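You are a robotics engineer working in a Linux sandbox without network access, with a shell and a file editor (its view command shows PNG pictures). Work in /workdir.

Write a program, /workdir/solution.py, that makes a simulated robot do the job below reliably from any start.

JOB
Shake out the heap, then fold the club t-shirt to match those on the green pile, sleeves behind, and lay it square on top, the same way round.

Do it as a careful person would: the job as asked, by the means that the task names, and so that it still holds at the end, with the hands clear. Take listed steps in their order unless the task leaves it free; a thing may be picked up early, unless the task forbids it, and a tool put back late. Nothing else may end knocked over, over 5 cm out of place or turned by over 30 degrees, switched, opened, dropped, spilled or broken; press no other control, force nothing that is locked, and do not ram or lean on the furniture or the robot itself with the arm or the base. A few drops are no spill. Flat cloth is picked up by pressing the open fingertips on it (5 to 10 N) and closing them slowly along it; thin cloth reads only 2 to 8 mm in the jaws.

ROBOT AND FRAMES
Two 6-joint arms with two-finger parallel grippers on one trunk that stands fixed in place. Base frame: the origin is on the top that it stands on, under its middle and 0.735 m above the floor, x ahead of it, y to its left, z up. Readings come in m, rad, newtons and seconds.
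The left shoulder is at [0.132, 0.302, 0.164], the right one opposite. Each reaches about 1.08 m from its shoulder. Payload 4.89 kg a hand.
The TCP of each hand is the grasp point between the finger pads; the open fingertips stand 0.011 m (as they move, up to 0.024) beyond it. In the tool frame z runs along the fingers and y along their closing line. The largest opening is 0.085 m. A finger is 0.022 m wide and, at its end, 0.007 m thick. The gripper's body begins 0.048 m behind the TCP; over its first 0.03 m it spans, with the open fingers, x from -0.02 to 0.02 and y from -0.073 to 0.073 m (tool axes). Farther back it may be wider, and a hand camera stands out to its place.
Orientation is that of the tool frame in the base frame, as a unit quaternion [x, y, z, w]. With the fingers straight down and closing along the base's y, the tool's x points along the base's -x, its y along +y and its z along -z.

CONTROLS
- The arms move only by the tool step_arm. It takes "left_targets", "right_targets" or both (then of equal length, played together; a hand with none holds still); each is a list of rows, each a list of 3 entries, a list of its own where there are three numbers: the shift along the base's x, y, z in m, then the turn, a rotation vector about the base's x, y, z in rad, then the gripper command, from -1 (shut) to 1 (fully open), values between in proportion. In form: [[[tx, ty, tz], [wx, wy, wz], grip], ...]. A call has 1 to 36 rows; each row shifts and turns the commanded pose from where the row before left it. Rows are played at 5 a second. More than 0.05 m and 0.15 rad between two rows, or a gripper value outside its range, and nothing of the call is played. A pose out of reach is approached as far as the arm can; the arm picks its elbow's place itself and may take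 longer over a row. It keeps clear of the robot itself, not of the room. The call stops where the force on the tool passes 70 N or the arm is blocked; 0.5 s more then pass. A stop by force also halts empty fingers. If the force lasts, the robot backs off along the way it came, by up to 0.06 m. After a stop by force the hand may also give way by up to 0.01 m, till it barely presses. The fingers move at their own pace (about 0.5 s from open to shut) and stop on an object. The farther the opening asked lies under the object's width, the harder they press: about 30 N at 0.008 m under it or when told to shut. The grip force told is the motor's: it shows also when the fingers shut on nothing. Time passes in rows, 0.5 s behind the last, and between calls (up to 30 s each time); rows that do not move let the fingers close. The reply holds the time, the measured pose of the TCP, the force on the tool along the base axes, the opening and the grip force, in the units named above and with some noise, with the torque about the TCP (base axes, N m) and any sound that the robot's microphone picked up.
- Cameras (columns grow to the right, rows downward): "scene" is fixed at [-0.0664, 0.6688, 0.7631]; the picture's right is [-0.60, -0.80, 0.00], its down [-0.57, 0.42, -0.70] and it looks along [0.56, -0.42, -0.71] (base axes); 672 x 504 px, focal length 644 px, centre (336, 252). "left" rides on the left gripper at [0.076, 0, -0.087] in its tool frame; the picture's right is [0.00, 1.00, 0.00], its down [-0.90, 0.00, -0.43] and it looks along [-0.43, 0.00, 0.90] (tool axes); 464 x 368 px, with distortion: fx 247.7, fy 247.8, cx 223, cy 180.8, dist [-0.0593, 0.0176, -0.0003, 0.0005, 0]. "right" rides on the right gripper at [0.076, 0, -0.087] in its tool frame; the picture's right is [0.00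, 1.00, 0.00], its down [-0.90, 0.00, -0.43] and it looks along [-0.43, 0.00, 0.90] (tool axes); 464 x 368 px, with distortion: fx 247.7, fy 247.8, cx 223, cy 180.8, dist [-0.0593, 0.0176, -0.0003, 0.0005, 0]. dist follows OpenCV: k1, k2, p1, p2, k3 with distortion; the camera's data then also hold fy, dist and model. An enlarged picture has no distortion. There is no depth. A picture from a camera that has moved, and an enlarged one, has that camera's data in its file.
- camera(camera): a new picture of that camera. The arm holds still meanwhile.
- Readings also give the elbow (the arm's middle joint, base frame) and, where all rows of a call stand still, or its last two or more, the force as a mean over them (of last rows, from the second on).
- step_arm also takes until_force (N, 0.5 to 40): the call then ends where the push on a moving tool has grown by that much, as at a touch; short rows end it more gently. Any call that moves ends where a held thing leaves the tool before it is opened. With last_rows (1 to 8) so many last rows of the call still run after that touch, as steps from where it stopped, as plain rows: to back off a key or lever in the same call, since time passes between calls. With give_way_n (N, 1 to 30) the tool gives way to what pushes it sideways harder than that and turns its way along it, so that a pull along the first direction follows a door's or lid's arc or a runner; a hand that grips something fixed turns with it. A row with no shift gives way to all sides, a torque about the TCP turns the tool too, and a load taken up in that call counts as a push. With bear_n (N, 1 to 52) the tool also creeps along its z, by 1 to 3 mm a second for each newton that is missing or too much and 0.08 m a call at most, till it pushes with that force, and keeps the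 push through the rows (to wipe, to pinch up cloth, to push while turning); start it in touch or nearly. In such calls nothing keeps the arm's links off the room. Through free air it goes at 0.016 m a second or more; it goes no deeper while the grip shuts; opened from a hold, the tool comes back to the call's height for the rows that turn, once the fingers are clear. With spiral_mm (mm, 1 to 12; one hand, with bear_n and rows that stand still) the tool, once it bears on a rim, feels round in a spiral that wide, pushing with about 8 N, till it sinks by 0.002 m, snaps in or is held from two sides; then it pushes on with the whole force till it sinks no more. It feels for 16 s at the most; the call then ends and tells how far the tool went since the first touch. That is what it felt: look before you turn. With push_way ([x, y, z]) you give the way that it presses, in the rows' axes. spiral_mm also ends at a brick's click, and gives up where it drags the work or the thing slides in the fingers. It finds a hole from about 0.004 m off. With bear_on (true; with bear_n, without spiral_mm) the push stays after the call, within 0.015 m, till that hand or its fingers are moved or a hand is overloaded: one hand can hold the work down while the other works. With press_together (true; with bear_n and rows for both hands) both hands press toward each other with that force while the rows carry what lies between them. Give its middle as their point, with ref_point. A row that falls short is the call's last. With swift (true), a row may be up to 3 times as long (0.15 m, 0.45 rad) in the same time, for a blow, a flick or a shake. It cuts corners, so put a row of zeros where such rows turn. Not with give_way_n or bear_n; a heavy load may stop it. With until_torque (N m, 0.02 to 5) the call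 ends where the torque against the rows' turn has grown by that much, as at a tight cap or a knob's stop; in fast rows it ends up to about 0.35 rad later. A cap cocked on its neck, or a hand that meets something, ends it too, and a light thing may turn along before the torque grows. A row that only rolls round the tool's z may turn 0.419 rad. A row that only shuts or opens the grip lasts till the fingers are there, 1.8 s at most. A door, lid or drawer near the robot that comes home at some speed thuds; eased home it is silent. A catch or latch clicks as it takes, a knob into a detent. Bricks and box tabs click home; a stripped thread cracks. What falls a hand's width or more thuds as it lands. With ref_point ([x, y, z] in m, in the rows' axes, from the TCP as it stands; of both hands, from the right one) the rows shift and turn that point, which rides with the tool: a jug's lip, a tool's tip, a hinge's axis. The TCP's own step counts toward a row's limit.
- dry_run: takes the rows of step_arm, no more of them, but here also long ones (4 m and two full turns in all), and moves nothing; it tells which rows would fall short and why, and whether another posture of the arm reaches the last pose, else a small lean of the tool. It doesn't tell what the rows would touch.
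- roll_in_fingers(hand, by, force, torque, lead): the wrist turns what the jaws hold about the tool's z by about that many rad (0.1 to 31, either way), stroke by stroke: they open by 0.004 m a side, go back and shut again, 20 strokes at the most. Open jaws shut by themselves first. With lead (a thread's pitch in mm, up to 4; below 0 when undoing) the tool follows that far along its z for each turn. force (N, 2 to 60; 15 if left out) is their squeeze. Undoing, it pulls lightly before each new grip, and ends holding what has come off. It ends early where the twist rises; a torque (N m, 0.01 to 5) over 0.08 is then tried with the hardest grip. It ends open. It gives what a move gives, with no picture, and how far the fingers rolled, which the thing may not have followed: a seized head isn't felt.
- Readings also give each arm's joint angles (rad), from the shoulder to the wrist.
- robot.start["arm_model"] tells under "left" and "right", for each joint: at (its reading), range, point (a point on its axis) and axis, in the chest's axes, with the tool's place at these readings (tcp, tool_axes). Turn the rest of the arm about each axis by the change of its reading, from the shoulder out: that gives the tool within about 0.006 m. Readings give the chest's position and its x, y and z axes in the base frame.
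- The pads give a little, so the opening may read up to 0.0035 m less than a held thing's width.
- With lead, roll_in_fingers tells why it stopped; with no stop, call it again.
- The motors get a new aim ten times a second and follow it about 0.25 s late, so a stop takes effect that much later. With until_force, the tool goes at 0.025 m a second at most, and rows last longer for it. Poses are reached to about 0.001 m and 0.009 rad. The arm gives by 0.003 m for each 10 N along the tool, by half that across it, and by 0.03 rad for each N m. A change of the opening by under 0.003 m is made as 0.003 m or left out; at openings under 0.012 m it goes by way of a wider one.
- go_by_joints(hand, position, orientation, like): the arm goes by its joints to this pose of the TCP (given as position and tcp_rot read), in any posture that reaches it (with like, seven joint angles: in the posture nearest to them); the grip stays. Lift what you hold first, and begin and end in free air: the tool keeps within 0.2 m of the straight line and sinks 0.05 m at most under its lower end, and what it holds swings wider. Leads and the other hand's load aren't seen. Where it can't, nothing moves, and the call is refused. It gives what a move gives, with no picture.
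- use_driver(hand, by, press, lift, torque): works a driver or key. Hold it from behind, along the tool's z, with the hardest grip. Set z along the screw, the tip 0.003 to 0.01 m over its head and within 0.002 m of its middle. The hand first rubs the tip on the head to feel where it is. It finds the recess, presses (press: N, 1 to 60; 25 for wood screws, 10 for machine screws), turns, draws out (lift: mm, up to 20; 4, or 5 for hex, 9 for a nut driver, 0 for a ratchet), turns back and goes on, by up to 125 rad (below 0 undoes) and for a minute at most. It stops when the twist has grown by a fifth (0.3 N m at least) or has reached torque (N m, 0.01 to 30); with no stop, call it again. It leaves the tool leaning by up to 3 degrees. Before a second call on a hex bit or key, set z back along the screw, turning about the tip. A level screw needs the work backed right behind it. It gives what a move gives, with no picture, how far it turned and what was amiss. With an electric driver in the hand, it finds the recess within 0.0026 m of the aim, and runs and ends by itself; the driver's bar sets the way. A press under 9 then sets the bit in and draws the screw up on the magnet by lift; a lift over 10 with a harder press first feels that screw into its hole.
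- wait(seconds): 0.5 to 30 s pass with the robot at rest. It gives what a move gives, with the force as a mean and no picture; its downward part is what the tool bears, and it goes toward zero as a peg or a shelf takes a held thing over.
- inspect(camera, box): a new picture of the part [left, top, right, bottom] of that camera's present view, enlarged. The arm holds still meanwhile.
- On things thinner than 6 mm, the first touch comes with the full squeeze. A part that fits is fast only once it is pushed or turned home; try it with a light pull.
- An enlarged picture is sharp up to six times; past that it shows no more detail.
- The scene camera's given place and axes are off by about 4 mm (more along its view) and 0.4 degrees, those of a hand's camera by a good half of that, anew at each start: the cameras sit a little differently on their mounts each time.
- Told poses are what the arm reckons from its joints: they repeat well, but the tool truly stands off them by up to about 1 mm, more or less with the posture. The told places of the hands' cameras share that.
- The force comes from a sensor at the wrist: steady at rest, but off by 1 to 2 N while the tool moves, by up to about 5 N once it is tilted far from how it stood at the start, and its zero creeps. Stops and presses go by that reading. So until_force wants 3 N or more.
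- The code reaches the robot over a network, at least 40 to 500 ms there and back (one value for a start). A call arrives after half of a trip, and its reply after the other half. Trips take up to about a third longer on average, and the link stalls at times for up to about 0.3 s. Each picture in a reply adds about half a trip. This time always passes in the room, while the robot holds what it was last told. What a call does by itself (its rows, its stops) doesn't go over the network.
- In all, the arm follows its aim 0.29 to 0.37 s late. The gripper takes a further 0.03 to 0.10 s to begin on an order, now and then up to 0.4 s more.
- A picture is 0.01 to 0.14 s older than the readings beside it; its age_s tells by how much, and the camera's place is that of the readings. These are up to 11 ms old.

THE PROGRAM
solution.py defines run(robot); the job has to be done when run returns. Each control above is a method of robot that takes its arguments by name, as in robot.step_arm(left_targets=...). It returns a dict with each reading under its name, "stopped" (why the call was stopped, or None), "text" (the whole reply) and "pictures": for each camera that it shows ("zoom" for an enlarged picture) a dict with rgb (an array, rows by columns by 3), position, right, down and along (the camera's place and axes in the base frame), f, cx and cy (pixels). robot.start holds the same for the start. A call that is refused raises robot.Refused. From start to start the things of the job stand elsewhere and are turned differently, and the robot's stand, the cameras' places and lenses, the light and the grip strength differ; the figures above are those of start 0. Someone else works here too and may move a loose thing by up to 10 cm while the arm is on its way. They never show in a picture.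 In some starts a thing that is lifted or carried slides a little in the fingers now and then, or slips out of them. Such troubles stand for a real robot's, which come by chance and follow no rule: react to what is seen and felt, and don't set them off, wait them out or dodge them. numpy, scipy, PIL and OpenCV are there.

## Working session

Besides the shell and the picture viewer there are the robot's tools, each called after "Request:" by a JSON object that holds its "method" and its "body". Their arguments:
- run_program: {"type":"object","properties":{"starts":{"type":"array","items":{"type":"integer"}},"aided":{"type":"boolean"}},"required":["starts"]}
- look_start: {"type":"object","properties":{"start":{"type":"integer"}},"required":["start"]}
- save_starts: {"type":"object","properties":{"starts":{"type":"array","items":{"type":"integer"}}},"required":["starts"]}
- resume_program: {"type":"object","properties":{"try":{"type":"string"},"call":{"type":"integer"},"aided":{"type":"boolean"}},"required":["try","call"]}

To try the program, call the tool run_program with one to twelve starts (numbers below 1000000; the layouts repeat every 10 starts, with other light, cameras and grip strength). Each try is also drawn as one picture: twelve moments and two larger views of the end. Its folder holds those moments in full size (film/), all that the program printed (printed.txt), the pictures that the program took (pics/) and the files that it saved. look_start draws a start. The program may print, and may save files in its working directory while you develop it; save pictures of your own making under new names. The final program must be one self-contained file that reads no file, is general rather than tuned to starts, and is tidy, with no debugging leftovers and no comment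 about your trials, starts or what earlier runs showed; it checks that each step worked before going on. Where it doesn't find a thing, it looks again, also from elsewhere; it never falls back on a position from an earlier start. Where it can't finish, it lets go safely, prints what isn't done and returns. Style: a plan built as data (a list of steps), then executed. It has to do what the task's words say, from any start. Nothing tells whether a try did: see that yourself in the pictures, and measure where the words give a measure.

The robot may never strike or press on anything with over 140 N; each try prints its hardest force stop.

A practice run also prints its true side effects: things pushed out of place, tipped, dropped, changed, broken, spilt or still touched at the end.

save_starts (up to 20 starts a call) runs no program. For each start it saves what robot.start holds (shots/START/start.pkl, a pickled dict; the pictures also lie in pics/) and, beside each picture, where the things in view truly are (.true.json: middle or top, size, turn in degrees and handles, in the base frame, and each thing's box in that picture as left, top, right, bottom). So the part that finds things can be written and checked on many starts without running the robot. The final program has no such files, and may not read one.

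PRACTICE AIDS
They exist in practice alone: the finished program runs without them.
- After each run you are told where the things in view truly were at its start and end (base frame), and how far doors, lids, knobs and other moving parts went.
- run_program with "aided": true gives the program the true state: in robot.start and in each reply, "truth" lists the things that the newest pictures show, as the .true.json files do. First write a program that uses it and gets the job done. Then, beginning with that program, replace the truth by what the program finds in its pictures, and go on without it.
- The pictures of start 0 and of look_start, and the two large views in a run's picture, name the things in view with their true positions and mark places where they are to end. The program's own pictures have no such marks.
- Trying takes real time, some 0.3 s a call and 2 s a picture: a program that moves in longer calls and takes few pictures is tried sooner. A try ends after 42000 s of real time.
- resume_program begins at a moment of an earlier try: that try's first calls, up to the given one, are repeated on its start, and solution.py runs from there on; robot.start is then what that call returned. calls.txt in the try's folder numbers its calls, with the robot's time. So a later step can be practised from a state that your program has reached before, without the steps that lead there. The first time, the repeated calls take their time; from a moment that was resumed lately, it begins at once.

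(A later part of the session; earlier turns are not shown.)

Request:
{"method": "run_program", "body": {"starts": [7], "aided": true}}

```text
start 7: the program ran to its end; ended at 12 s after 11 calls; force stops 0; side effects: none; picture: runs/004_start7/film.png
truly, at the start (base frame, m): green club t-shirt middle [0.296, 0.457, 0.03], its own corners (two of the hem, then the upper outer ends) [[0.329, 0.53, 0.002], [0.27, 0.472, 0.005], [0.214, 0.483, 0.001], [0.393, 0.496, 0.001]], the middle of its top edge [0.255, 0.364, 0.009], 18% lying open
truly, at the end (base frame, m): green club t-shirt middle [0.296, 0.457, 0.03], its own corners (two of the hem, then the upper outer ends) [[0.329, 0.53, 0.002], [0.27, 0.472, 0.005], [0.214, 0.483, 0.001], [0.393, 0.496, 0.001]], the middle of its top edge [0.255, 0.364, 0.009], 18% lying open; folded green t-shirt middle [0.012, 0.671, 0.031], turned 94.0 degrees; folded green t-shirt middle [0.001, 0.664, 0.01], turned 91.0 degrees
me': 'green club t-shirt', 'centre': [0.296, 0.457, 0.03], 'corners': [[0.394, 0.44, 0.009], [0.406, 0.533, 0.014], [0.193, 0.484, 0.012], [0.242, 0.352, 0.006]], 'top_z': 0.088, 'own_corners': [[0.329, 0.53, 0.002], [0.27, 0.472, 0.005], [0.214, 0.483, 0.001], [0.393, 0.496, 0.001]], 'lies_open': 0.18, 'neck': [0.255, 0.364, 0.009]}, {'name': 'folded green t-shirt', 'centre': [0.012, 0.671, 0.031], 'size': [0.215, 0.244, 0.021], 'yaw': 94.0, 'tilt': 0, 'foot_top_z': [0.021, 0.041]}, {'name': 'folded green t-shirt', 'centre': [0.001, 0.664, 0.01], 'size': [0.215, 0.244, 0.021], 'yaw': 91.0, 'tilt': 0, 'foot_top_z': [-0.002, 0.022]}]
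move 7 2.235574722290039 time_s: 10.3
left_position: [0.0204, 0.7205, 0.2501]
left_tcp_rot: [-0.374, 0.902, -0.079, -0.201]
left_contact_force: [0.3, 0.4, -0.8]
left_ft_torque: [-0.07, 0.1, 0.06]
left_opening: 0.085
left_finger_force: 0.1
left_joint angles: [-1.848, -0.321, 0.0, 2.087, 1.548, 1.951, -1.019]
left_elbow: [0.1027, 0.293, 0.5669]
right_position: [0.4001, -0.0006, 0.4494]
right_tcp_rot: [-0.003, 0.886, -0.004, -0.463]
right_contact_force: [-1.5, -1.6, -0.5]
right_ft_torque: [0.06, -0.08, -0.23]
right_opening: 0.085
right_finger_force: 0.0
right_joint angles: [0.466, 0.634, 0.0, 0.515, 0.237, 1.201, 0.279]
right_elbow: [0.2818, -0.3, 0.506]
left joints allow a turn about the tool's z of: [1.92, -4.014]
right joints allow a turn about the tool's z of: [2.793, -3.316]
chest position: [0.0002, 0.0002, 0.164]
chest axes: [[1.0, 0.0001, 0.0], [-0.0001, 1.0, 0.0], [0.0, 0.0, 1.0]] []
1.81 times; it has an f, cx and cy of its own {'position': array([-0.0009,  0.6967,  0.362 ]), 'right': array([-0.7076,  0.7066,  0.0075]), 'down': array([0.7066, 0.7075, 0.0088]), 'along': array([ 9.000e-04,  1.160e-02, -9.999e-01]), 'f': 447.2, 'cx': 228.4, 'cy': 244.5, 'age_s': 0.033, 'rgb': (374, 464, 3)} [{'name': 'green club t-shirt', 'centre': [0.296, 0.457, 0.03], 'corners': [[0.394, 0.44, 0.009], [0.406, 0.533, 0.014], [0.193, 0.484, 0.012], [0.242, 0.352, 0.006]], 'top_z': 0.088, 'own_corners': [[0.329, 0.53, 0.002], [0.27, 0.472, 0.005], [0.214, 0.483, 0.001], [0.393, 0.496, 0.001]], 'lies_open': 0.18, 'neck': [0.255, 0.364, 0.009]}, {'name': 'folded green t-shirt', 'centre': [0.012, 0.671, 0.031], 'size': [0.215, 0.244, 0.021], 'yaw': 94.0, 'tilt': 0, 'foot_top_z': [0.021, 0.041]}, {'name': 'folded green t-shirt', 'centre': [0.001, 0.664, 0.01], 'size': [0.215, 0.244, 0.021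], 'yaw': 91.0, 'tilt': 0, 'foot_top_z': [-0.002, 0.022]}]
```

```bash
cd /workdir && ls -R runs/004_start7 && cat runs/004_start7/printed.txt | cut -c1-300 | head -60 && cat runs/004_start7/calls.txt | cut -c1-200
```

```text
runs/004_start7:
calls.txt
film
film.png
pics
printed.txt
solution.py

runs/004_start7/film:
00_0s.png
01_0s.png
02_4s.png
03_4s.png
04_4s.png
05_4s.png
06_10s.png
07_10s.png
08_10s.png
09_10s.png
10_12s.png
11_12s.png

runs/004_start7/pics:
000_left.json
000_left.png
000_right.json
000_right.png
000_scene.json
000_scene.png
002_left.json
002_left.png
003_right.json
003_right.png
004_scene.json
004_scene.png
006_left.json
006_left.png
007_right.json
007_right.png
010_left.json
010_left.png
011_right.json
011_right.png
012_zoom.json
012_zoom.png
/workdir/runs/004_start7 ['.link', 'solution.py', 'printed.txt', 'pics'] ['Refused', 'start']
move 7 1.9314746856689453 time_s: 2.5
left_position: [0.2992, 0.6202, 0.4998]
left_tcp_rot: [0.001, 0.976, 0.0, -0.216]
left_contact_force: [-0.9, 0.0, -1.3]
left_ft_torque: [0.01, -0.04, 0.0]
left_opening: 0.085
left_finger_force: 0.0
left_joint angles: [-0.876, -0.187, 0.0, 1.319, 0.845, 1.901, -0.831]
left_elbow: [0.0151, 0.3549, 0.5821]
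right_position: [0.2496, -0.0002, 0.5006]
right_tcp_rot: [0.0, 0.976, 0.001, -0.217]
right_contact_force: [-0.4, -0.1, 0.1]
right_ft_torque: [-0.03, -0.06, -0.02]
right_opening: 0.085
right_finger_force: 0.0
right_joint angles: [0.696, 0.105, 0.0, 1.026, 0.787, 1.295, 0.649]
right_elbow: [0.0899, -0.3861, 0.5869]
left joints allow a turn about the tool's z of: [2.094, -3.84]
right joints allow a turn about the tool's z of: [2.269, -3.665]
chest position: [0.0002, 0.0002, 0.164]
chest axes: [[1.0, 0.0, 0.0], [0.0, 1.0, 0.0], [0.0, 0.0, 1.0]] []
move 7 1.9549517631530762 time_s: 6.8
left_position: [0.0503, 0.7494, 0.3998]
left_tcp_rot: [-0.374, 0.902, -0.086, -0.199]
left_contact_force: [0.3, 0.1, -1.4]
left_ft_torque: [-0.05, 0.11, 0.05]
left_opening: 0.085
left_finger_force: 0.2
left_joint angles: [-1.754, -0.232, 0.0, 1.632, 1.134, 1.923, -0.922]
left_elbow: [0.085, 0.3251, 0.5781]
right_position: [0.3496, -0.299, 0.4994]
right_tcp_rot: [-0.001, 0.941, 0.0, -0.34]
right_contact_force: [-0.7, -0.5, 0.1]
right_ft_torque: [-0.01, -0.11, -0.04]
right_opening: 0.085
right_finger_force: 0.0
right_joint angles: [-0.03, 0.014, 0.0, 1.136, 0.457, 1.59, -0.024]
right_elbow: [0.0659, -0.413, 0.5889]
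left joints allow a turn about the tool's z of: [2.094, -3.84]
right joints allow a turn about the tool's z of: [2.967, -2.967]
chest position: [0.0002, 0.0002, 0.164]
chest axes: [[1.0, 0.0001, 0.0], [-0.0001, 1.0, 0.0], [0.0, 0.0, 1.0]] []
taken dict_keys(['stopped', 'text', 'taken', 'truth', 'pictures']) [{'name': 'green club t-shirt', 'centre': [0.296, 0.457, 0.03], 'corners': [[0.394, 0.44, 0.009], [0.406, 0.533, 0.014], [0.193, 0.484, 0.012], [0.242, 0.352, 0.006]], 'top_z': 0.088, 'own_corners': [[0.329, 0.53, 0.002], [0.27, 0.47
move 7 2.235574722290039 time_s: 10.3
left_position: [0.0204, 0.7205, 0.2501]
left_tcp_rot: [-0.374, 0.902, -0.079, -0.201]
left_contact_force: [0.3, 0.4, -0.8]
left_ft_torque: [-0.07, 0.1, 0.06]
left_opening: 0.085
left_finger_force: 0.1
left_joint angles: [-1.848, -0.321, 0.0, 2.087, 1.548, 1.951, -1.019]
left_elbow: [0.1027, 0.293, 0.5669]
right_position: [0.4001, -0.0006, 0.4494]
right_tcp_rot: [-0.003, 0.886, -0.004, -0.463]
right_contact_force: [-1.5, -1.6, -0.5]
right_ft_torque: [0.06, -0.08, -0.23]
right_opening: 0.085
right_finger_force: 0.0
right_joint angles: [0.466, 0.634, 0.0, 0.515, 0.237, 1.201, 0.279]
1 2.5 s step_arm
2 2.9 s camera
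3 3.4 s camera
4 4.0 s camera
5 6.8 s step_arm
6 7.2 s camera
7 7.7 s camera
8 10.3 s step_arm
9 10.7 s camera
10 11.3 s camera
11 11.9 s inspect
```

View /workdir/runs/004_start7/film.png

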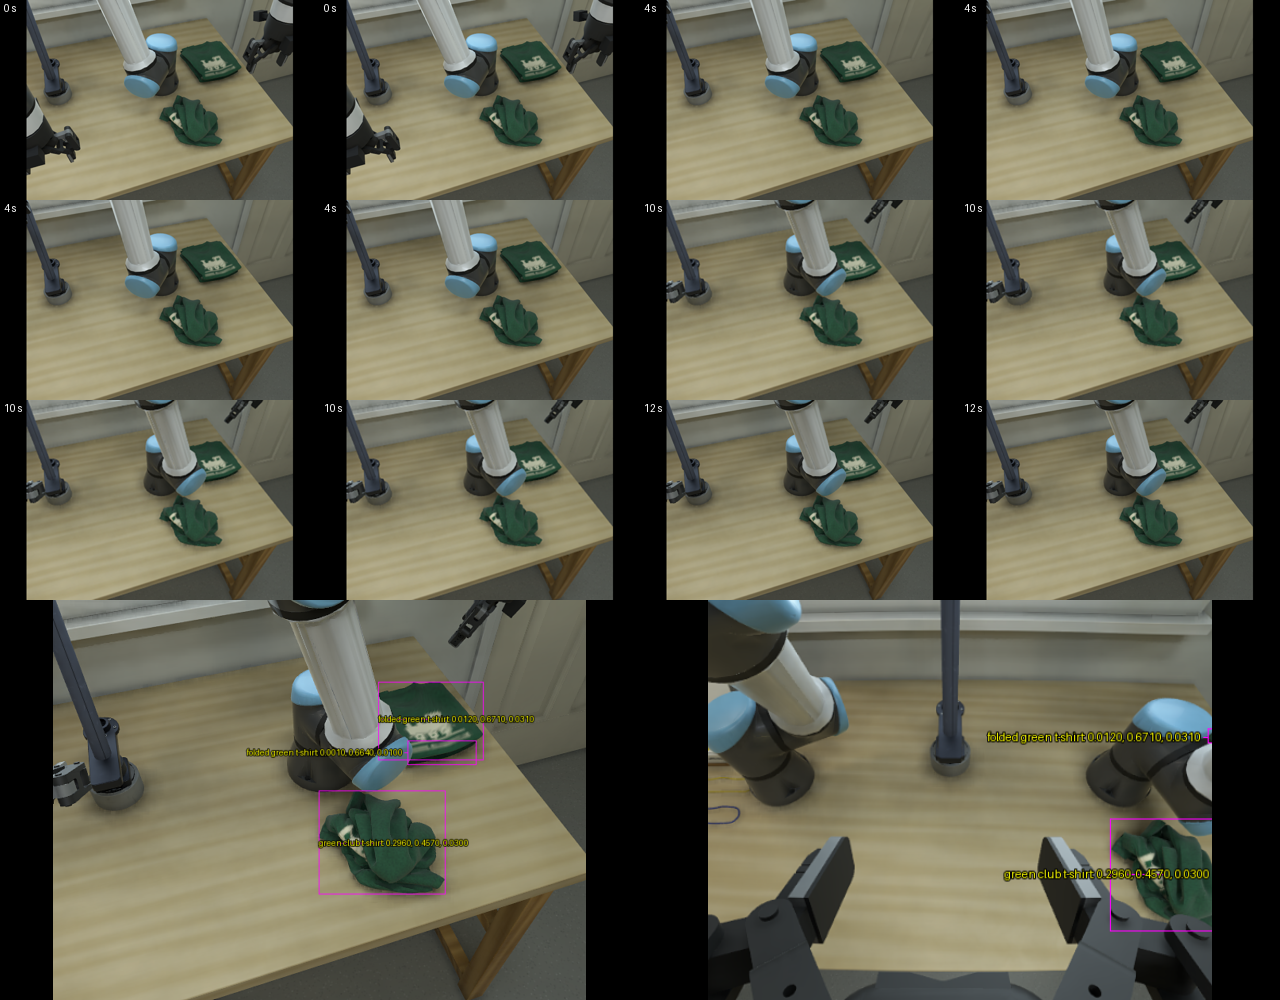

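```bash
cd /workdir && mkdir -p dev && cat > dev/mont.py <<'EOF'
import sys
from PIL import Image, ImageDraw
def mont(files,out,cols=3,w=None):
    ims=[Image.open(f).convert('RGB') for f in files]
    if w: ims=[i.resize((w,int(i.height*w/i.width)),Image.LANCZOS) for i in ims]
    W=max(i.width for i in ims);H=max(i.height for i in ims)
    M=Image.new('RGB',(W*min(cols,len(ims)),H*((len(ims)+cols-1)//cols)))
    for k,(i,f) in enumerate(zip(ims,files)):
        M.paste(i,(W*(k%cols),H*(k//cols)))
        ImageDraw.Draw(M).text((W*(k%cols)+3,H*(k//cols)+3),f.split('/')[-1] if '/pics/' in f or '/film/' in f else '/'.join(f.split('/')[-2:]),fill=(255,255,0))
    M.save(out)
if __name__=='__main__':
    mont(sys.argv[3:],'/workdir/m.png',int(sys.argv[1]),int(sys.argv[2]) or None)
EOF
python3 dev/mont.py 3 0 runs/004_start7/pics/00[2367]*.png runs/004_start7/pics/01[02]*.png
```

```text
(no output)
```

View /workdir/m.png

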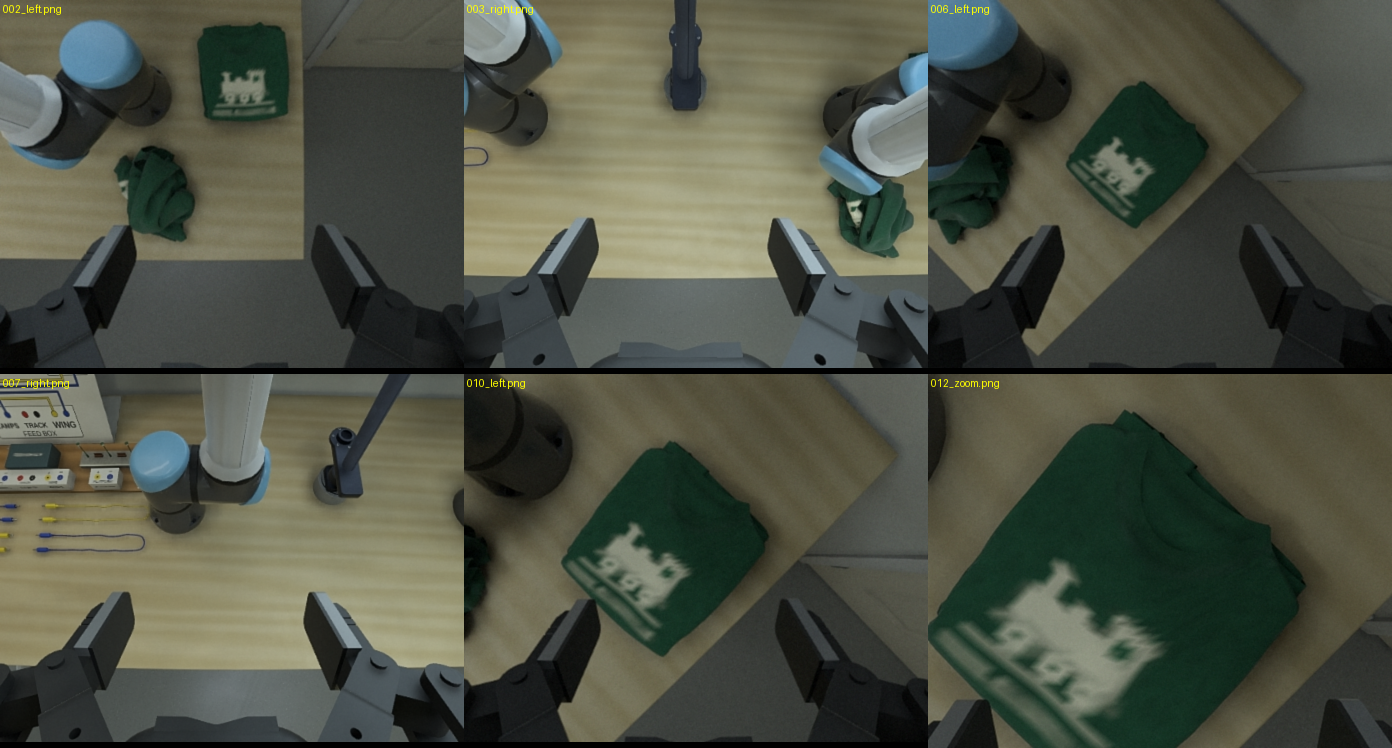

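```bash
cd /workdir && which gcc g++ cc clang tcc; python3 --version; python3 -c "import pkgutil; print(sorted(m.name for m in pkgutil.iter_modules() if 'site-packages' in str(m.module_finder) or 'dist-packages' in str(m.module_finder)))"
cat > dev/lib.py <<'EOF'
import numpy as np, time, pickle, os, cv2, json
from scipy.spatial.transform import Rotation as Rot
DOWN = Rot.from_quat([0,1,0,0])
HANDS=('left','right')
def orient(yaw=0, tilt=0, roll=0):
    """tilt>0: fingers lean back toward -x (before yaw); roll: about tool z"""
    return Rot.from_euler('z', yaw, degrees=True)*Rot.from_euler('y', tilt, degrees=True)*DOWN*Rot.from_euler('z',roll,degrees=True)
def frame(z,x):
    z=np.array(z,float); z/=np.linalg.norm(z); x=np.array(x,float); x-=z*(x@z); x/=np.linalg.norm(x)
    return Rot.from_matrix(np.c_[x,np.cross(z,x),z])
def project(pic,P):
    d=np.asarray(P,float)-pic['position']
    z=d@pic['along']; x=d@pic['right']/z; y=d@pic['down']/z
    if 'dist' in pic:
        k1,k2,p1,p2,k3=pic['dist']; r=x*x+y*y; s=1+k1*r+k2*r*r+k3*r**3
        x,y=x*s+2*p1*x*y+p2*(r+2*x*x), y*s+p1*(r+2*y*y)+2*p2*x*y
    return np.stack([pic['cx']+pic['f']*x, pic['cy']+pic.get('fy',pic['f'])*y],-1), z
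def rays(pic,uv):
    uv=np.asarray(uv,float)
    x0=(uv[...,0]-pic['cx'])/pic['f']; y0=(uv[...,1]-pic['cy'])/pic.get('fy',pic['f']); x,y=x0,y0
    if 'dist' in pic:
        k1,k2,p1,p2,k3=pic['dist']
        for _ in range(8):
            r=x*x+y*y; s=1+k1*r+k2*r*r+k3*r**3
            x,y=(x0-2*p1*x*y-p2*(r+2*x*x))/s,(y0-p1*(r+2*y*y)-2*p2*x*y)/s
    d=x[...,None]*pic['right']+y[...,None]*pic['down']+pic['along']
    return d/np.linalg.norm(d,axis=-1,keepdims=True)
def on_plane(pic,uv,z=0):
    d=rays(pic,uv); return pic['position']+d*((z-pic['position'][2])/d[...,2])[...,None]
def ortho(pic,x0=-0.3,x1=0.55,y0=-0.6,y1=0.9,res=0.002,z=0):
    X,Y=np.meshgrid(np.arange(x0,x1,res),np.arange(y0,y1,res),indexing='ij')
    uv,d=project(pic,np.stack([X,Y,np.full_like(X,z)],-1)); uv[d<0.02]=-10
    return cv2.remap(pic['rgb'],uv[...,0].astype('f4'),uv[...,1].astype('f4'),cv2.INTER_LINEAR)
def load(png):
    p={k:(np.array(v) if isinstance(v,list) else v) for k,v in json.load(open(png[:-4]+'.json')).items()}
    p['rgb']=cv2.imread(png)[...,::-1].copy(); return p
def r3(a): return np.round(np.asarray(a,float),3).tolist()
class Bot:
    def __init__(s, robot):
        s.r=robot; st=robot.start
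        if 'left_position' not in st: st=robot.wait(seconds=0.5)
        s.p={};s.R={}; s.sync(st,HANDS)
        s.g={h:(1 if st[h+'_opening']>0.07 else -1) for h in HANDS}
        s.t0=time.time()
    def sync(s,r,hands):
        s.last=r
        for h in hands:
            s.p[h]=np.array(r[h+'_position']); s.R[h]=Rot.from_quat(r[h+'_tcp_rot'])
    def say(s,tag,hands):
        r=s.last
        print(f"[{time.time()-s.t0:.0f}s real, {r['time_s']}] {tag}", 'STOP '+str(r['stopped']) if r['stopped'] else '', *[f"{h[0]}: p{r3(r[h+'_position'])} F{r[h+'_contact_force']} o{r[h+'_opening']} ff{r[h+'_finger_force']} j{np.round(r[h+'_joint angles'],2).tolist()}" for h in hands],flush=True)
    def rows(s,tag='rows',opts=None,**rows):
        kw={h+'_targets':[[list(map(float,a)),list(map(float,b)),float(g)] for a,b,g in v] for h,v in rows.items()}
        r=s.r.step_arm(**kw,**(opts or {})); s.sync(r,rows); 
        for h,v in rows.items(): s.g[h]=v[-1][2]
        s.say(tag,rows); return r
    def path(s,step=0.045,rstep=0.14,opts=None,tag='move',**ways):
        """ways: hand -> list of (p,R[,grip])"""
        rows={h:[] for h in ways}; cur={h:(s.p[h],s.R[h],s.g[h]) for h in ways}
        for k in range(len(next(iter(ways.values())))):
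            n=1; nxt={}
            for h,w in ways.items():
                g=w[k]; p=cur[h][0] if g[0] is None else np.array(g[0],float); R=cur[h][1] if len(g)<2 or g[1] is None else g[1]
                nxt[h]=(p,R,g[2] if len(g)>2 else cur[h][2])
                n=max(n,int(np.ceil(np.linalg.norm(p-cur[h][0])/step)),int(np.ceil((R*cur[h][1].inv()).magnitude()/rstep)))
            for h in ways:
                for i in range(n):
                    rows[h].append(((nxt[h][0]-cur[h][0])/n,(nxt[h][1]*cur[h][1].inv()).as_rotvec()/n,cur[h][2]+(nxt[h][2]-cur[h][2])*(i+1)/n))
            cur=nxt
        N=len(next(iter(rows.values())))
        for i in range(0,N,36):
            r=s.rows(tag,opts,**{h:v[i:i+36] for h,v in rows.items()})
            if r['stopped']: break
        for h in ways:
            e=np.linalg.norm(s.p[h]-cur[h][0]); a=(s.R[h]*cur[h][1].inv()).magnitude()
            if e>0.005 or a>0.05: print('   SHORT',h,round(e,3),round(a,3), r['text'][r['text'].find('chest axes'):][60:400])
        return r
    def move(s,step=0.045,rstep=0.14,opts=None,tag='move',**goals):
        return s.path(step,rstep,opts,tag,**{h:[g] for h,g in goals.items()})
    def grip(s,n=1,opts=None,**g):
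        return s.rows('grip',opts,**{h:[((0,0,0),(0,0,0),s.g[h]+(v-s.g[h])*(i+1)/n) for i in range(n)] for h,v in g.items()})
    def pic(s,cam):
        r=s.r.camera(camera=cam); s.truth=r.get('truth'); return r['pictures'][cam]
    def zoom(s,cam,box):
        r=s.r.inspect(camera=cam,box=[int(v) for v in box]); return r['pictures']['zoom']
    def shirt(s):
        for t in s.truth or []:
            if 'club' in t['name']: return t
EOF
cat > solution.py <<'EOF'
import sys; sys.path.insert(0,'/workdir/dev')
from lib import *
def run(robot):
    b=Bot(robot)
    b.move(left=([0.30,0.457,0.15],orient(0)), right=([0.3,-0.25,0.35],orient(0,25)))
    b.pic('left'); print(b.shirt())
    b.move(left=([0.30,0.457,0.03],),opts=dict(until_force=6))
    b.grip(3,left=-1)
    b.pic('scene')
    b.move(left=([0.30,0.457,0.4],))
    b.pic('scene'); print(b.shirt())
    b.move(left=([0.30,0.15,0.62],), right=([0.3,-0.25,0.35],frame([0,1,0.3],[0,0,1])))
    b.pic('scene'); b.pic('right'); print(b.shirt())
    robot.wait(seconds=2)
    b.pic('right'); print(b.shirt())
    b.pic('left')
EOF
```

```text
Python 3.13.15
['OpenGL', 'PIL', 'absl', 'etils', 'fsspec', 'glfw', 'importlib_resources', 'mujoco', 'numpy', 'scipy', 'typing_extensions', 'zipp']which: no gcc in (/usr/local/sbin:/usr/local/bin:/usr/sbin:/usr/bin:/sbin:/bin)
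which: no g++ in (/usr/local/sbin:/usr/local/bin:/usr/sbin:/usr/bin:/sbin:/bin)
which: no cc in (/usr/local/sbin:/usr/local/bin:/usr/sbin:/usr/bin:/sbin:/bin)
which: no clang in (/usr/local/sbin:/usr/local/bin:/usr/sbin:/usr/bin:/sbin:/bin)
which: no tcc in (/usr/local/sbin:/usr/local/bin:/usr/sbin:/usr/bin:/sbin:/bin)
```

Request:
{"method": "run_program", "body": {"starts": [7], "aided": true}}

```text
start 7: the program ran to its end; ended at 26 s after 13 calls; force stops 0; side effects: club tee is still touched; picture: runs/005_start7/film.png
truly, at the start (base frame, m): green club t-shirt middle [0.296, 0.457, 0.03], its own corners (two of the hem, then the upper outer ends) [[0.329, 0.53, 0.002], [0.27, 0.472, 0.005], [0.214, 0.483, 0.001], [0.393, 0.496, 0.001]], the middle of its top edge [0.255, 0.364, 0.009], 18% lying open
truly, at the end (base frame, m): green club t-shirt middle [0.29, 0.152, 0.577], its own corners (two of the hem, then the upper outer ends) [[0.295, 0.175, 0.497], [0.266, 0.159, 0.571], [0.211, 0.181, 0.552], [0.333, 0.16, 0.407]], the middle of its top edge [0.22, 0.091, 0.507], 12% lying open
[2s real, 2.6] move  l: p[0.3, 0.457, 0.15] F[0.1, 0.3, -0.3] o0.085 ff0.0 j[-0.74, -0.72, 0.0, 2.53, 1.81, 1.57, -0.74] r: p[0.299, -0.25, 0.35] F[-0.2, -0.4, 0.4] o0.085 ff0.1 j[0.1, -0.3, 0.0, 1.76, 1.03, 1.52, 0.09]
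{'name': 'green club t-shirt', 'centre': [0.296, 0.457, 0.03], 'corners': [[0.394, 0.44, 0.009], [0.406, 0.533, 0.014], [0.193, 0.484, 0.012], [0.242, 0.352, 0.006]], 'top_z': 0.088, 'own_corners': [[0.329, 0.53, 0.002], [0.27, 0.472, 0.005], [0.214, 0.483, 0.001], [0.393, 0.496, 0.001]], 'lies_open': 0.18, 'neck': [0.255, 0.364, 0.009]}
[29s real, 8.8] move  l: p[0.3, 0.457, 0.037] F[-0.3, -0.1, 1.9] o0.085 ff0.6 j[-0.74, -0.44, 0.0, 2.77, 2.33, 1.57, -0.74]
   SHORT left 0.007 0.002 0]]
[103s real, 12.7] grip  l: p[0.3, 0.457, 0.039] F[1.3, 0.1, 5.7] o0.016 ff43.4 j[-0.74, -0.46, 0.0, 2.77, 2.32, 1.57, -0.74]
[196s real, 16.2] move  l: p[0.298, 0.456, 0.397] F[0.1, -0.1, -1.1] o0.0156 ff41.8 j[-0.74, -0.67, 0.0, 1.87, 1.2, 1.57, -0.74]
{'name': 'green club t-shirt', 'centre': [0.288, 0.458, 0.353], 'corners': [[0.383, 0.432, 0.391], [0.366, 0.512, 0.251], [0.19, 0.481, 0.337], [0.202, 0.395, 0.289]], 'top_z': 0.444, 'own_corners': [[0.293, 0.481, 0.274], [0.264, 0.465, 0.348], [0.209, 0.487, 0.328], [0.331, 0.468, 0.183]], 'lies_open': 0.12, 'neck': [0.218, 0.397, 0.283]}
[345s real, 20.8] move  l: p[0.3, 0.151, 0.621] F[0.5, 0.5, -0.8] o0.0156 ff41.9 j[0.46, -0.1, 0.0, 0.89, 0.79, 1.57, 0.46] r: p[0.299, -0.25, 0.35] F[1.4, -0.8, -0.5] o0.085 ff0.1 j[-0.83, -0.21, 0.0, 2.33, 0.17, 0.86, -0.26]
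{'name': 'green club t-shirt', 'centre': [0.29, 0.152, 0.577], 'corners': [[0.386, 0.126, 0.615], [0.37, 0.208, 0.475], [0.192, 0.175, 0.56], [0.204, 0.09, 0.513]], 'top_z': 0.668, 'own_corners': [[0.295, 0.175, 0.497], [0.266, 0.159, 0.571], [0.211, 0.181, 0.552], [0.333, 0.161, 0.407]], 'lies_open': 0.12, 'neck': [0.22, 0.091, 0.507]}
{'name': 'green club t-shirt', 'centre': [0.29, 0.152, 0.577], 'corners': [[0.386, 0.126, 0.615], [0.369, 0.206, 0.475], [0.192, 0.175, 0.56], [0.204, 0.09, 0.512]], 'top_z': 0.668, 'own_corners': [[0.295, 0.175, 0.497], [0.266, 0.159, 0.571], [0.211, 0.181, 0.552], [0.333, 0.16, 0.407]], 'lies_open': 0.12, 'neck': [0.22, 0.091, 0.507]}
```

```bash
cd /workdir; cat runs/005_start7/calls.txt; ls runs/005_start7/pics/*.png; python3 dev/mont.py 3 560 $(ls runs/005_start7/pics/*.png | tail -n +4)
```

```text
1 2.6 s step_arm
2 3.0 s camera
3 8.8 s step_arm
4 12.7 s step_arm
5 13.1 s camera
6 16.2 s step_arm
7 16.5 s camera
8 20.8 s step_arm
9 21.2 s camera
10 21.8 s camera
11 24.8 s wait
12 25.2 s camera
13 25.7 s camera
runs/005_start7/pics/000_left.png
runs/005_start7/pics/000_right.png
runs/005_start7/pics/000_scene.png
runs/005_start7/pics/002_left.png
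runs/005_start7/pics/006_scene.png
runs/005_start7/pics/008_scene.png
runs/005_start7/pics/010_scene.png
runs/005_start7/pics/011_right.png
runs/005_start7/pics/013_right.png
runs/005_start7/pics/014_left.png
```

View /workdir/m.png

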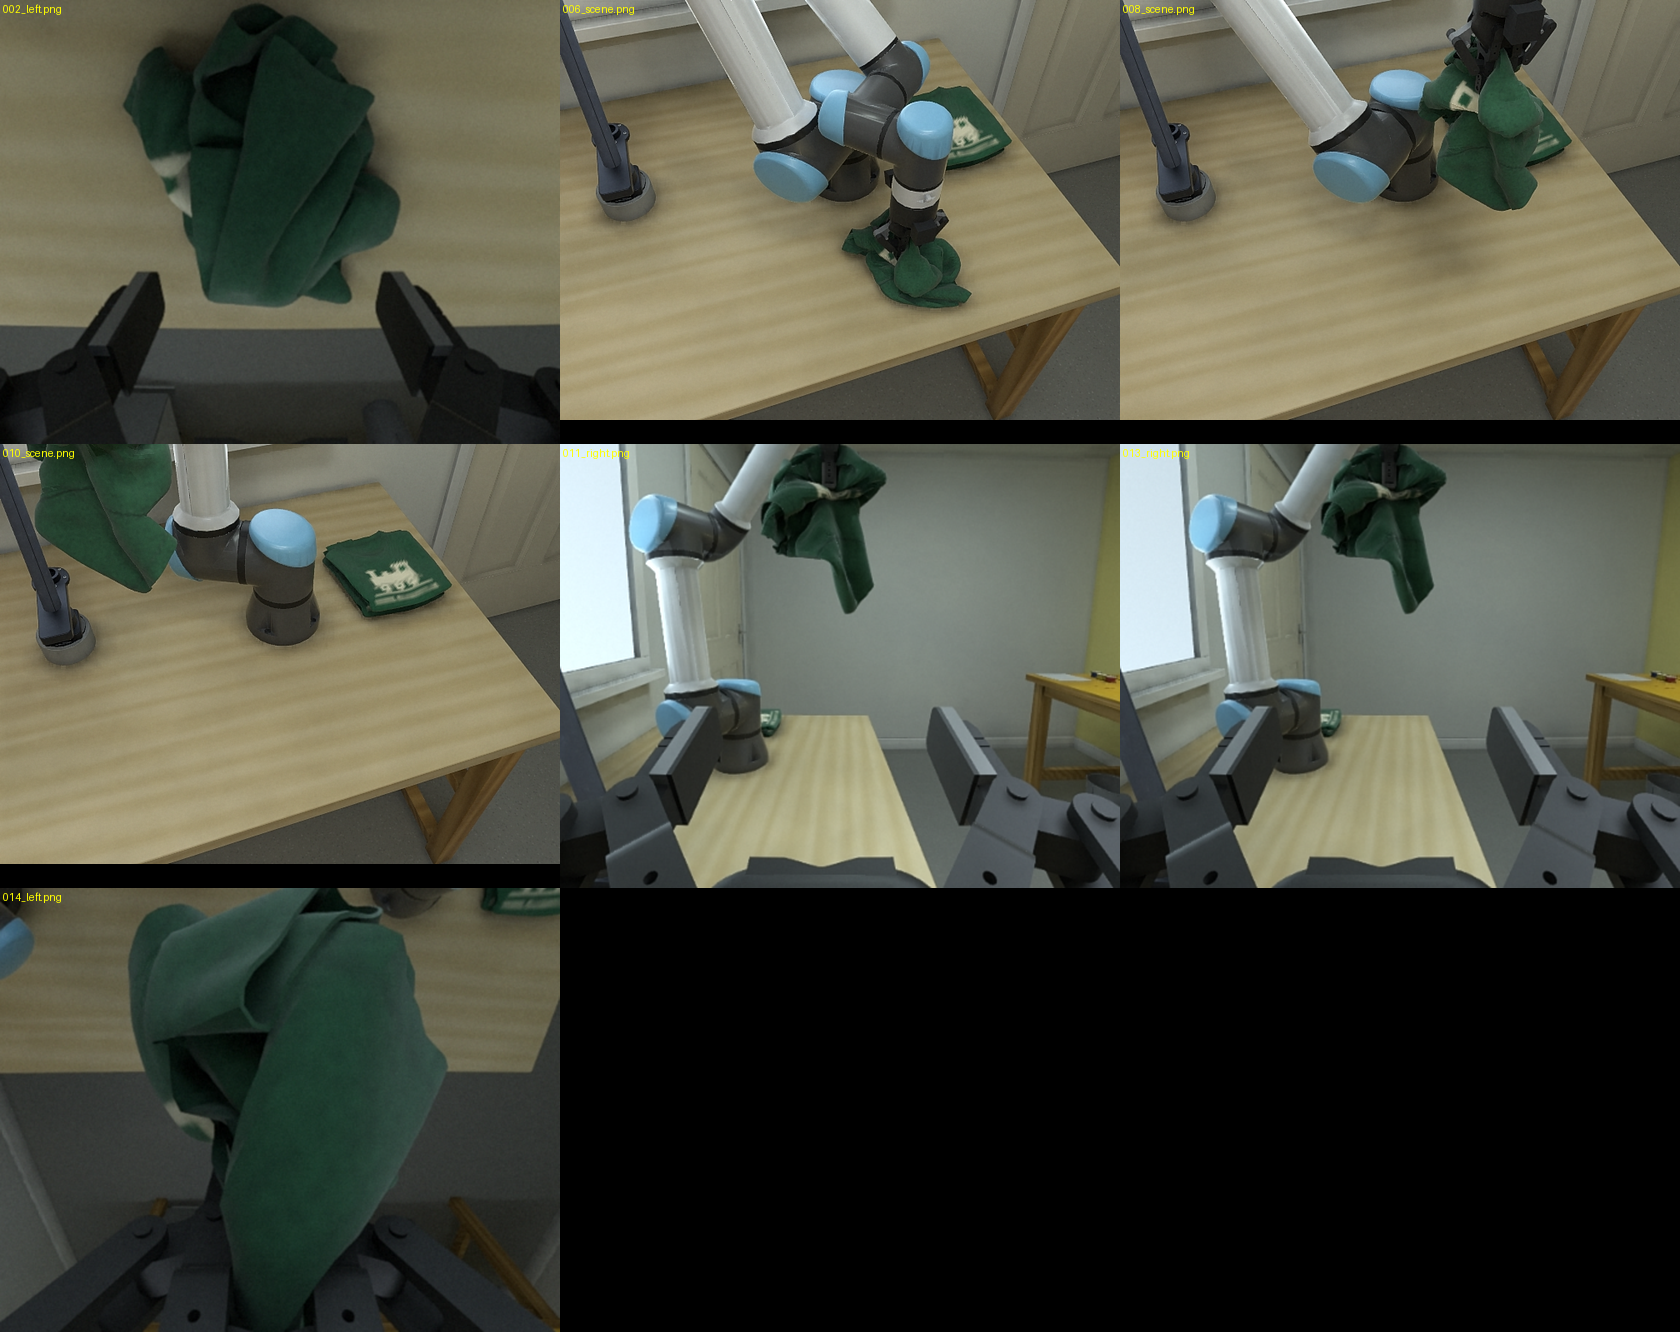

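```bash
cd /workdir
cat > dev/kin.py <<'EOF'
import numpy as np, pickle
from scipy.spatial.transform import Rotation as Rot
M=pickle.load(open('/workdir/shots/0/start.pkl','rb'))['arm_model']
CH=np.array([0,0,0.164])
IDX=[0,1,3,4,5,6]
def fk(h,q):
    m=M[h]; R=np.eye(3); t=np.zeros(3); pts=[];axs=[]
    for i in IDX:
        p=np.array(m['point'][i])+CH; a=np.array(m['axis'][i]); a=a/np.linalg.norm(a)
        pts.append(R@p+t); axs.append(R@a)
        Q=Rot.from_rotvec(a*(q[i]-m['at'][i])).as_matrix()
        t=t+R@(p-Q@p); R=R@Q
    return R@(np.array(m['tcp'])+CH)+t, R@np.array(m['tool_axes']).T, np.array(pts), np.array(axs)
def ik(h,p,R,q0=None,it=60):
    q=np.array(M[h]['at'] if q0 is None else q0,float); Rm=R.as_matrix()
    rg=np.array(M[h]['range'])
    for _ in range(it):
        P,Q,pts,axs=fk(h,q)
        e=np.r_[p-P,0.3*Rot.from_matrix(Rm@Q.T).as_rotvec()]
        if np.linalg.norm(e)<1e-4: break
        J=np.r_[np.cross(axs,P-pts).T,0.3*axs.T]
        d=J.T@np.linalg.solve(J@J.T+1e-4*np.eye(6),e); d*=min(1,0.3/np.abs(d).max())
        q[IDX]+=d; q=np.clip(q,rg[:,0],rg[:,1])
    return q,np.linalg.norm(e)
def follow(h,poses,q0=None,verbose=True):
    q=np.array(M[h]['at'] if q0 is None else q0,float); P,Q,_,_=fk(h,q); Q=Rot.from_matrix(Q)
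    for p,R in poses:
        p=np.array(p,float); w=(R*Q.inv()).as_rotvec(); n=int(max(np.linalg.norm(p-P)/0.045,np.linalg.norm(w)/0.14))+1; worst=0;jump=0
        for i in range(1,n+1):
            q2,e=ik(h,P+(p-P)*i/n,Rot.from_rotvec(w*i/n)*Q,q); worst=max(worst,e); jump=max(jump,np.abs(q2-q).max()); q=q2
        P,Q=p,R
        if verbose:
            pts=fk(h,q)[2]
            print(h,np.round(p,2),'q',np.round(q[IDX],2),'err %.3f/%.3f jump %.2f'%(e,worst,jump),'elbow',np.round(pts[2],2),'w1',np.round(pts[3],2),'w2',np.round(pts[5],2))
    return q
EOF
cd dev && python3 -c "
from lib import *
from kin import *
print(fk('left',[-1.848, -0.321, 0.0, 2.087, 1.548, 1.951, -1.019])[0], fk('right',[-0.83, -0.21, 0.0, 2.33, 0.17, 0.86, -0.26])[0])
for h,s in (('left',1),('right',-1)):
  follow(h,[([0.3,0.457*s,0.04],orient()),([0.3,0.1*s,0.62],orient()),([0.3,0.05*s,0.68],orient()),([0.3,0.05*s,0.8],frame([0.3,-s,-1],[0,0,1])),([0.3,0.05*s,0.9],frame([0.3,-s,0],[0,0,1])),([0.3,0.05*s,0.15],frame([0.3,-s,-0.5],[0,0,1])),([0.3,0.25*s,0.15],frame([0.3,-s,-0.5],[0,0,1]))])
  follow(h,[([0.3,0.2*s,0.02],orient()),([0.03,0.2*s,0.02],orient()),([0.03,0.1*s,0.02],orient()),([-0.05,0.15*s,0.02],orient()),([0.45,-0.2*s,0.02],orient())])
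P='/workdir/runs/004_start7/pics/'
ims=[ortho(load(P+f)) for f in ('002_left.png','003_right.png','007_right.png')]
im=np.vstack(ims).copy()
for k in range(3):
  for x in np.arange(-0.3,0.55,0.1):
    cv2.line(im,(0,int(k*425+(x+0.3)/0.002)),(750,int(k*425+(x+0.3)/0.002)),(255,255,255),1); cv2.putText(im,'%.1f'%x,(0,int(k*425+(x+0.3)/0.002)+12),0,0.4,(255,0,0))
for y in np.arange(-0.6,0.9,0.1):
    cv2.line(im,(int((y+0.6)/0.002),0),(int((y+0.6)/0.002),1275),(255,255,255),1); cv2.putText(im,'%.1f'%y,(int((y+0.6)/0.002),24),0,0.4,(255,0,0))
cv2.imwrite('/workdir/m.png',im[...,::-1])
"
```

```text
[0.02057579 0.7201851  0.25016811] [ 0.30125308 -0.25125046  0.35007351]
left [0.3  0.46 0.04] q [-0.74 -0.46  2.77  2.31  1.57 -0.74] err 0.000/0.000 jump 0.13 elbow [-0.07  0.29  0.55] w1 [0.14 0.48 0.28] w2 [0.3  0.46 0.18]
left [0.3  0.1  0.62] q [ 0.59 -0.01  0.81  0.8   1.57  0.59] err 0.000/0.000 jump 0.22 elbow [0.05 0.42 0.59] w1 [0.29 0.26 0.86] w2 [0.3  0.1  0.76]
left [0.3  0.05 0.68] q [0.68 0.5  0.03 0.28 1.57 0.69] err 0.102/0.102 jump 0.51 elbow [0.21 0.29 0.54] w1 [0.37 0.16 0.87] w2 [0.34 0.02 0.75]
left [0.3  0.05 0.8 ] q [ 0.31 -0.13  0.69  1.1   0.94  2.36] err 0.000/1.007 jump 1.31 elbow [0.01 0.43 0.59] w1 [0.21 0.36 0.92] w2 [0.27 0.15 0.9 ]
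left [0.3  0.05 0.9 ] q [ 0.02 -0.34  1.26  2.5   0.32  3.05] err 0.026/0.026 jump 0.46 elbow [-0.08  0.42  0.57] w1 [0.23 0.41 0.8 ] w2 [0.26 0.19 0.9 ]
left [0.3  0.05 0.15] q [0.14 0.22 2.84 3.78 0.61 2.39] err 0.000/0.002 jump 0.28 elbow [0.15 0.4  0.58] w1 [0.18 0.4  0.19] w2 [0.26 0.17 0.21]
left [0.3  0.25 0.15] q [-1.05 -0.81  2.69  0.92  0.85  0.43] err 0.000/0.042 jump 1.16 elbow [-0.09  0.15  0.46] w1 [0.1  0.47 0.34] w2 [0.26 0.37 0.21]
left [0.3  0.2  0.02] q [ 0.32 -0.05  2.6   2.56  1.57  0.32] err 0.000/0.000 jump 0.14 elbow [0.04 0.42 0.59] w1 [0.24 0.35 0.26] w2 [0.3  0.2  0.16]
left [0.03 0.2  0.02] q [ 1.06 -0.49  2.85  2.35  1.57  1.06] err 0.000/0.000 jump 0.18 elbow [-0.04  0.59  0.54] w1 [0.09 0.35 0.26] w2 [0.03 0.2  0.16]
left [0.03 0.1  0.02] q [ 1.23 -0.06  2.61  2.55  1.57  1.23] err 0.000/0.000 jump 0.19 elbow [0.05 0.44 0.59] w1 [0.12 0.24 0.26] w2 [0.03 0.1  0.16]
left [-0.05  0.15  0.02] q [ 1.48 -0.15  2.69  2.54  1.57  1.48] err 0.000/0.000 jump 0.09 elbow [0.05 0.48 0.58] w1 [0.07 0.26 0.26] w2 [-0.05  0.15  0.16]
left [ 0.45 -0.2   0.02] q [0.83 0.75 1.39 2.14 1.57 0.83] err 0.000/0.000 jump 0.15 elbow [0.25 0.2  0.47] w1 [ 0.48 -0.04  0.26] w2 [ 0.45 -0.2   0.16]
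right [ 0.3  -0.46  0.04] q [-0.74 -0.46  2.77  2.31  1.57 -0.74] err 0.000/0.000 jump 0.17 elbow [-0.07 -0.29  0.55] w1 [ 0.14 -0.48  0.28] w2 [ 0.3  -0.46  0.18]
right [ 0.3  -0.1   0.62] q [ 0.59 -0.01  0.81  0.8   1.57  0.59] err 0.000/0.000 jump 0.22 elbow [ 0.05 -0.42  0.59] w1 [ 0.29 -0.26  0.86] w2 [ 0.3  -0.1   0.76]
right [ 0.3  -0.05  0.68] q [0.68 0.5  0.03 0.28 1.57 0.69] err 0.102/0.102 jump 0.51 elbow [ 0.21 -0.29  0.54] w1 [ 0.37 -0.16  0.87] w2 [ 0.34 -0.02  0.75]
right [ 0.3  -0.05  0.8 ] q [ 0.31 -0.13  0.69  1.1   0.94  2.36] err 0.000/1.006 jump 1.31 elbow [ 0.01 -0.43  0.59] w1 [ 0.21 -0.36  0.92] w2 [ 0.27 -0.15  0.9 ]
right [ 0.3  -0.05  0.9 ] q [ 0.02 -0.34  1.26  2.5   0.32  3.05] err 0.026/0.026 jump 0.46 elbow [-0.08 -0.42  0.57] w1 [ 0.23 -0.41  0.8 ] w2 [ 0.26 -0.19  0.9 ]
right [ 0.3  -0.05  0.15] q [0.14 0.22 2.84 3.78 0.61 2.39] err 0.000/0.002 jump 0.28 elbow [ 0.15 -0.4   0.58] w1 [ 0.18 -0.4   0.19] w2 [ 0.26 -0.17  0.21]
right [ 0.3  -0.25  0.15] q [-1.05 -0.81  2.69  0.92  0.85  0.43] err 0.000/0.042 jump 1.16 elbow [-0.09 -0.15  0.46] w1 [ 0.1  -0.47  0.34] w2 [ 0.26 -0.37  0.21]
right [ 0.3  -0.2   0.02] q [ 0.32 -0.05  2.6   2.56  1.57  0.32] err 0.000/0.000 jump 0.15 elbow [ 0.04 -0.42  0.59] w1 [ 0.24 -0.35  0.26] w2 [ 0.3  -0.2   0.16]
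right [ 0.03 -0.2   0.02] q [ 1.06 -0.49  2.85  2.36  1.57  1.06] err 0.000/0.000 jump 0.18 elbow [-0.04 -0.59  0.54] w1 [ 0.09 -0.35  0.26] w2 [ 0.03 -0.2   0.16]
right [ 0.03 -0.1   0.02] q [ 1.23 -0.06  2.61  2.55  1.57  1.23] err 0.000/0.000 jump 0.19 elbow [ 0.05 -0.44  0.59] w1 [ 0.12 -0.24  0.26] w2 [ 0.03 -0.1   0.16]
right [-0.05 -0.15  0.02] q [ 1.48 -0.15  2.69  2.54  1.57  1.48] err 0.000/0.000 jump 0.09 elbow [ 0.05 -0.48  0.58] w1 [ 0.07 -0.26  0.26] w2 [-0.05 -0.15  0.16]
right [0.45 0.2  0.02] q [0.83 0.75 1.39 2.14 1.57 0.83] err 0.000/0.000 jump 0.15 elbow [ 0.25 -0.2   0.47] w1 [0.48 0.04 0.26] w2 [0.45 0.2  0.16]
```

View /workdir/m.png

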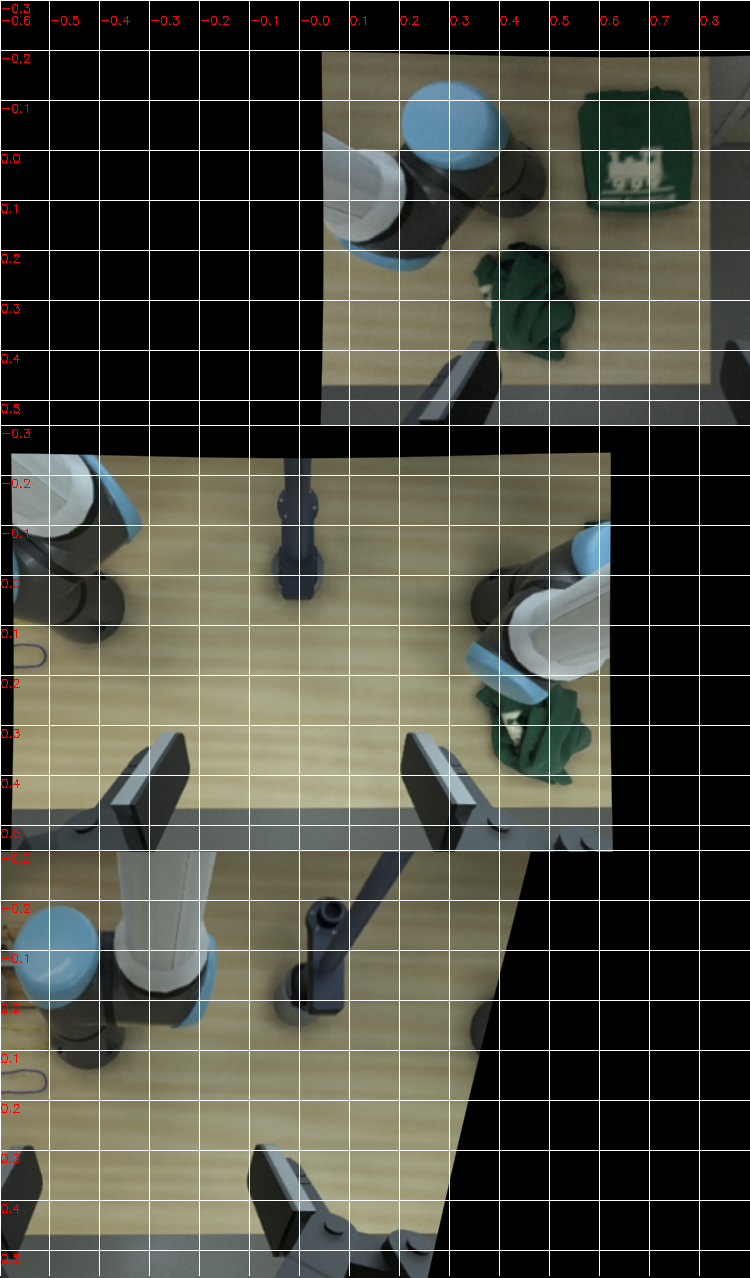

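```bash
cd /workdir && cat > solution.py <<'EOF'
import sys; sys.path.insert(0,'/workdir/dev')
from lib import *
def run(robot):
    print('T0',time.time())
    b=Bot(robot)
    b.move(left=([0.33,0.50,0.35],orient(0,25)), right=([0.30,0.0,0.5],orient(0,25)))
    b.pic('left'); b.pic('right')
    b.move(left=([0.10,0.72,0.30],orient(0,25)))
    b.pic('left')
    pickle.dump(b.truth,open('truth.pkl','wb'))
    print('T1',time.time())
EOF
```

```text
(no output)
```

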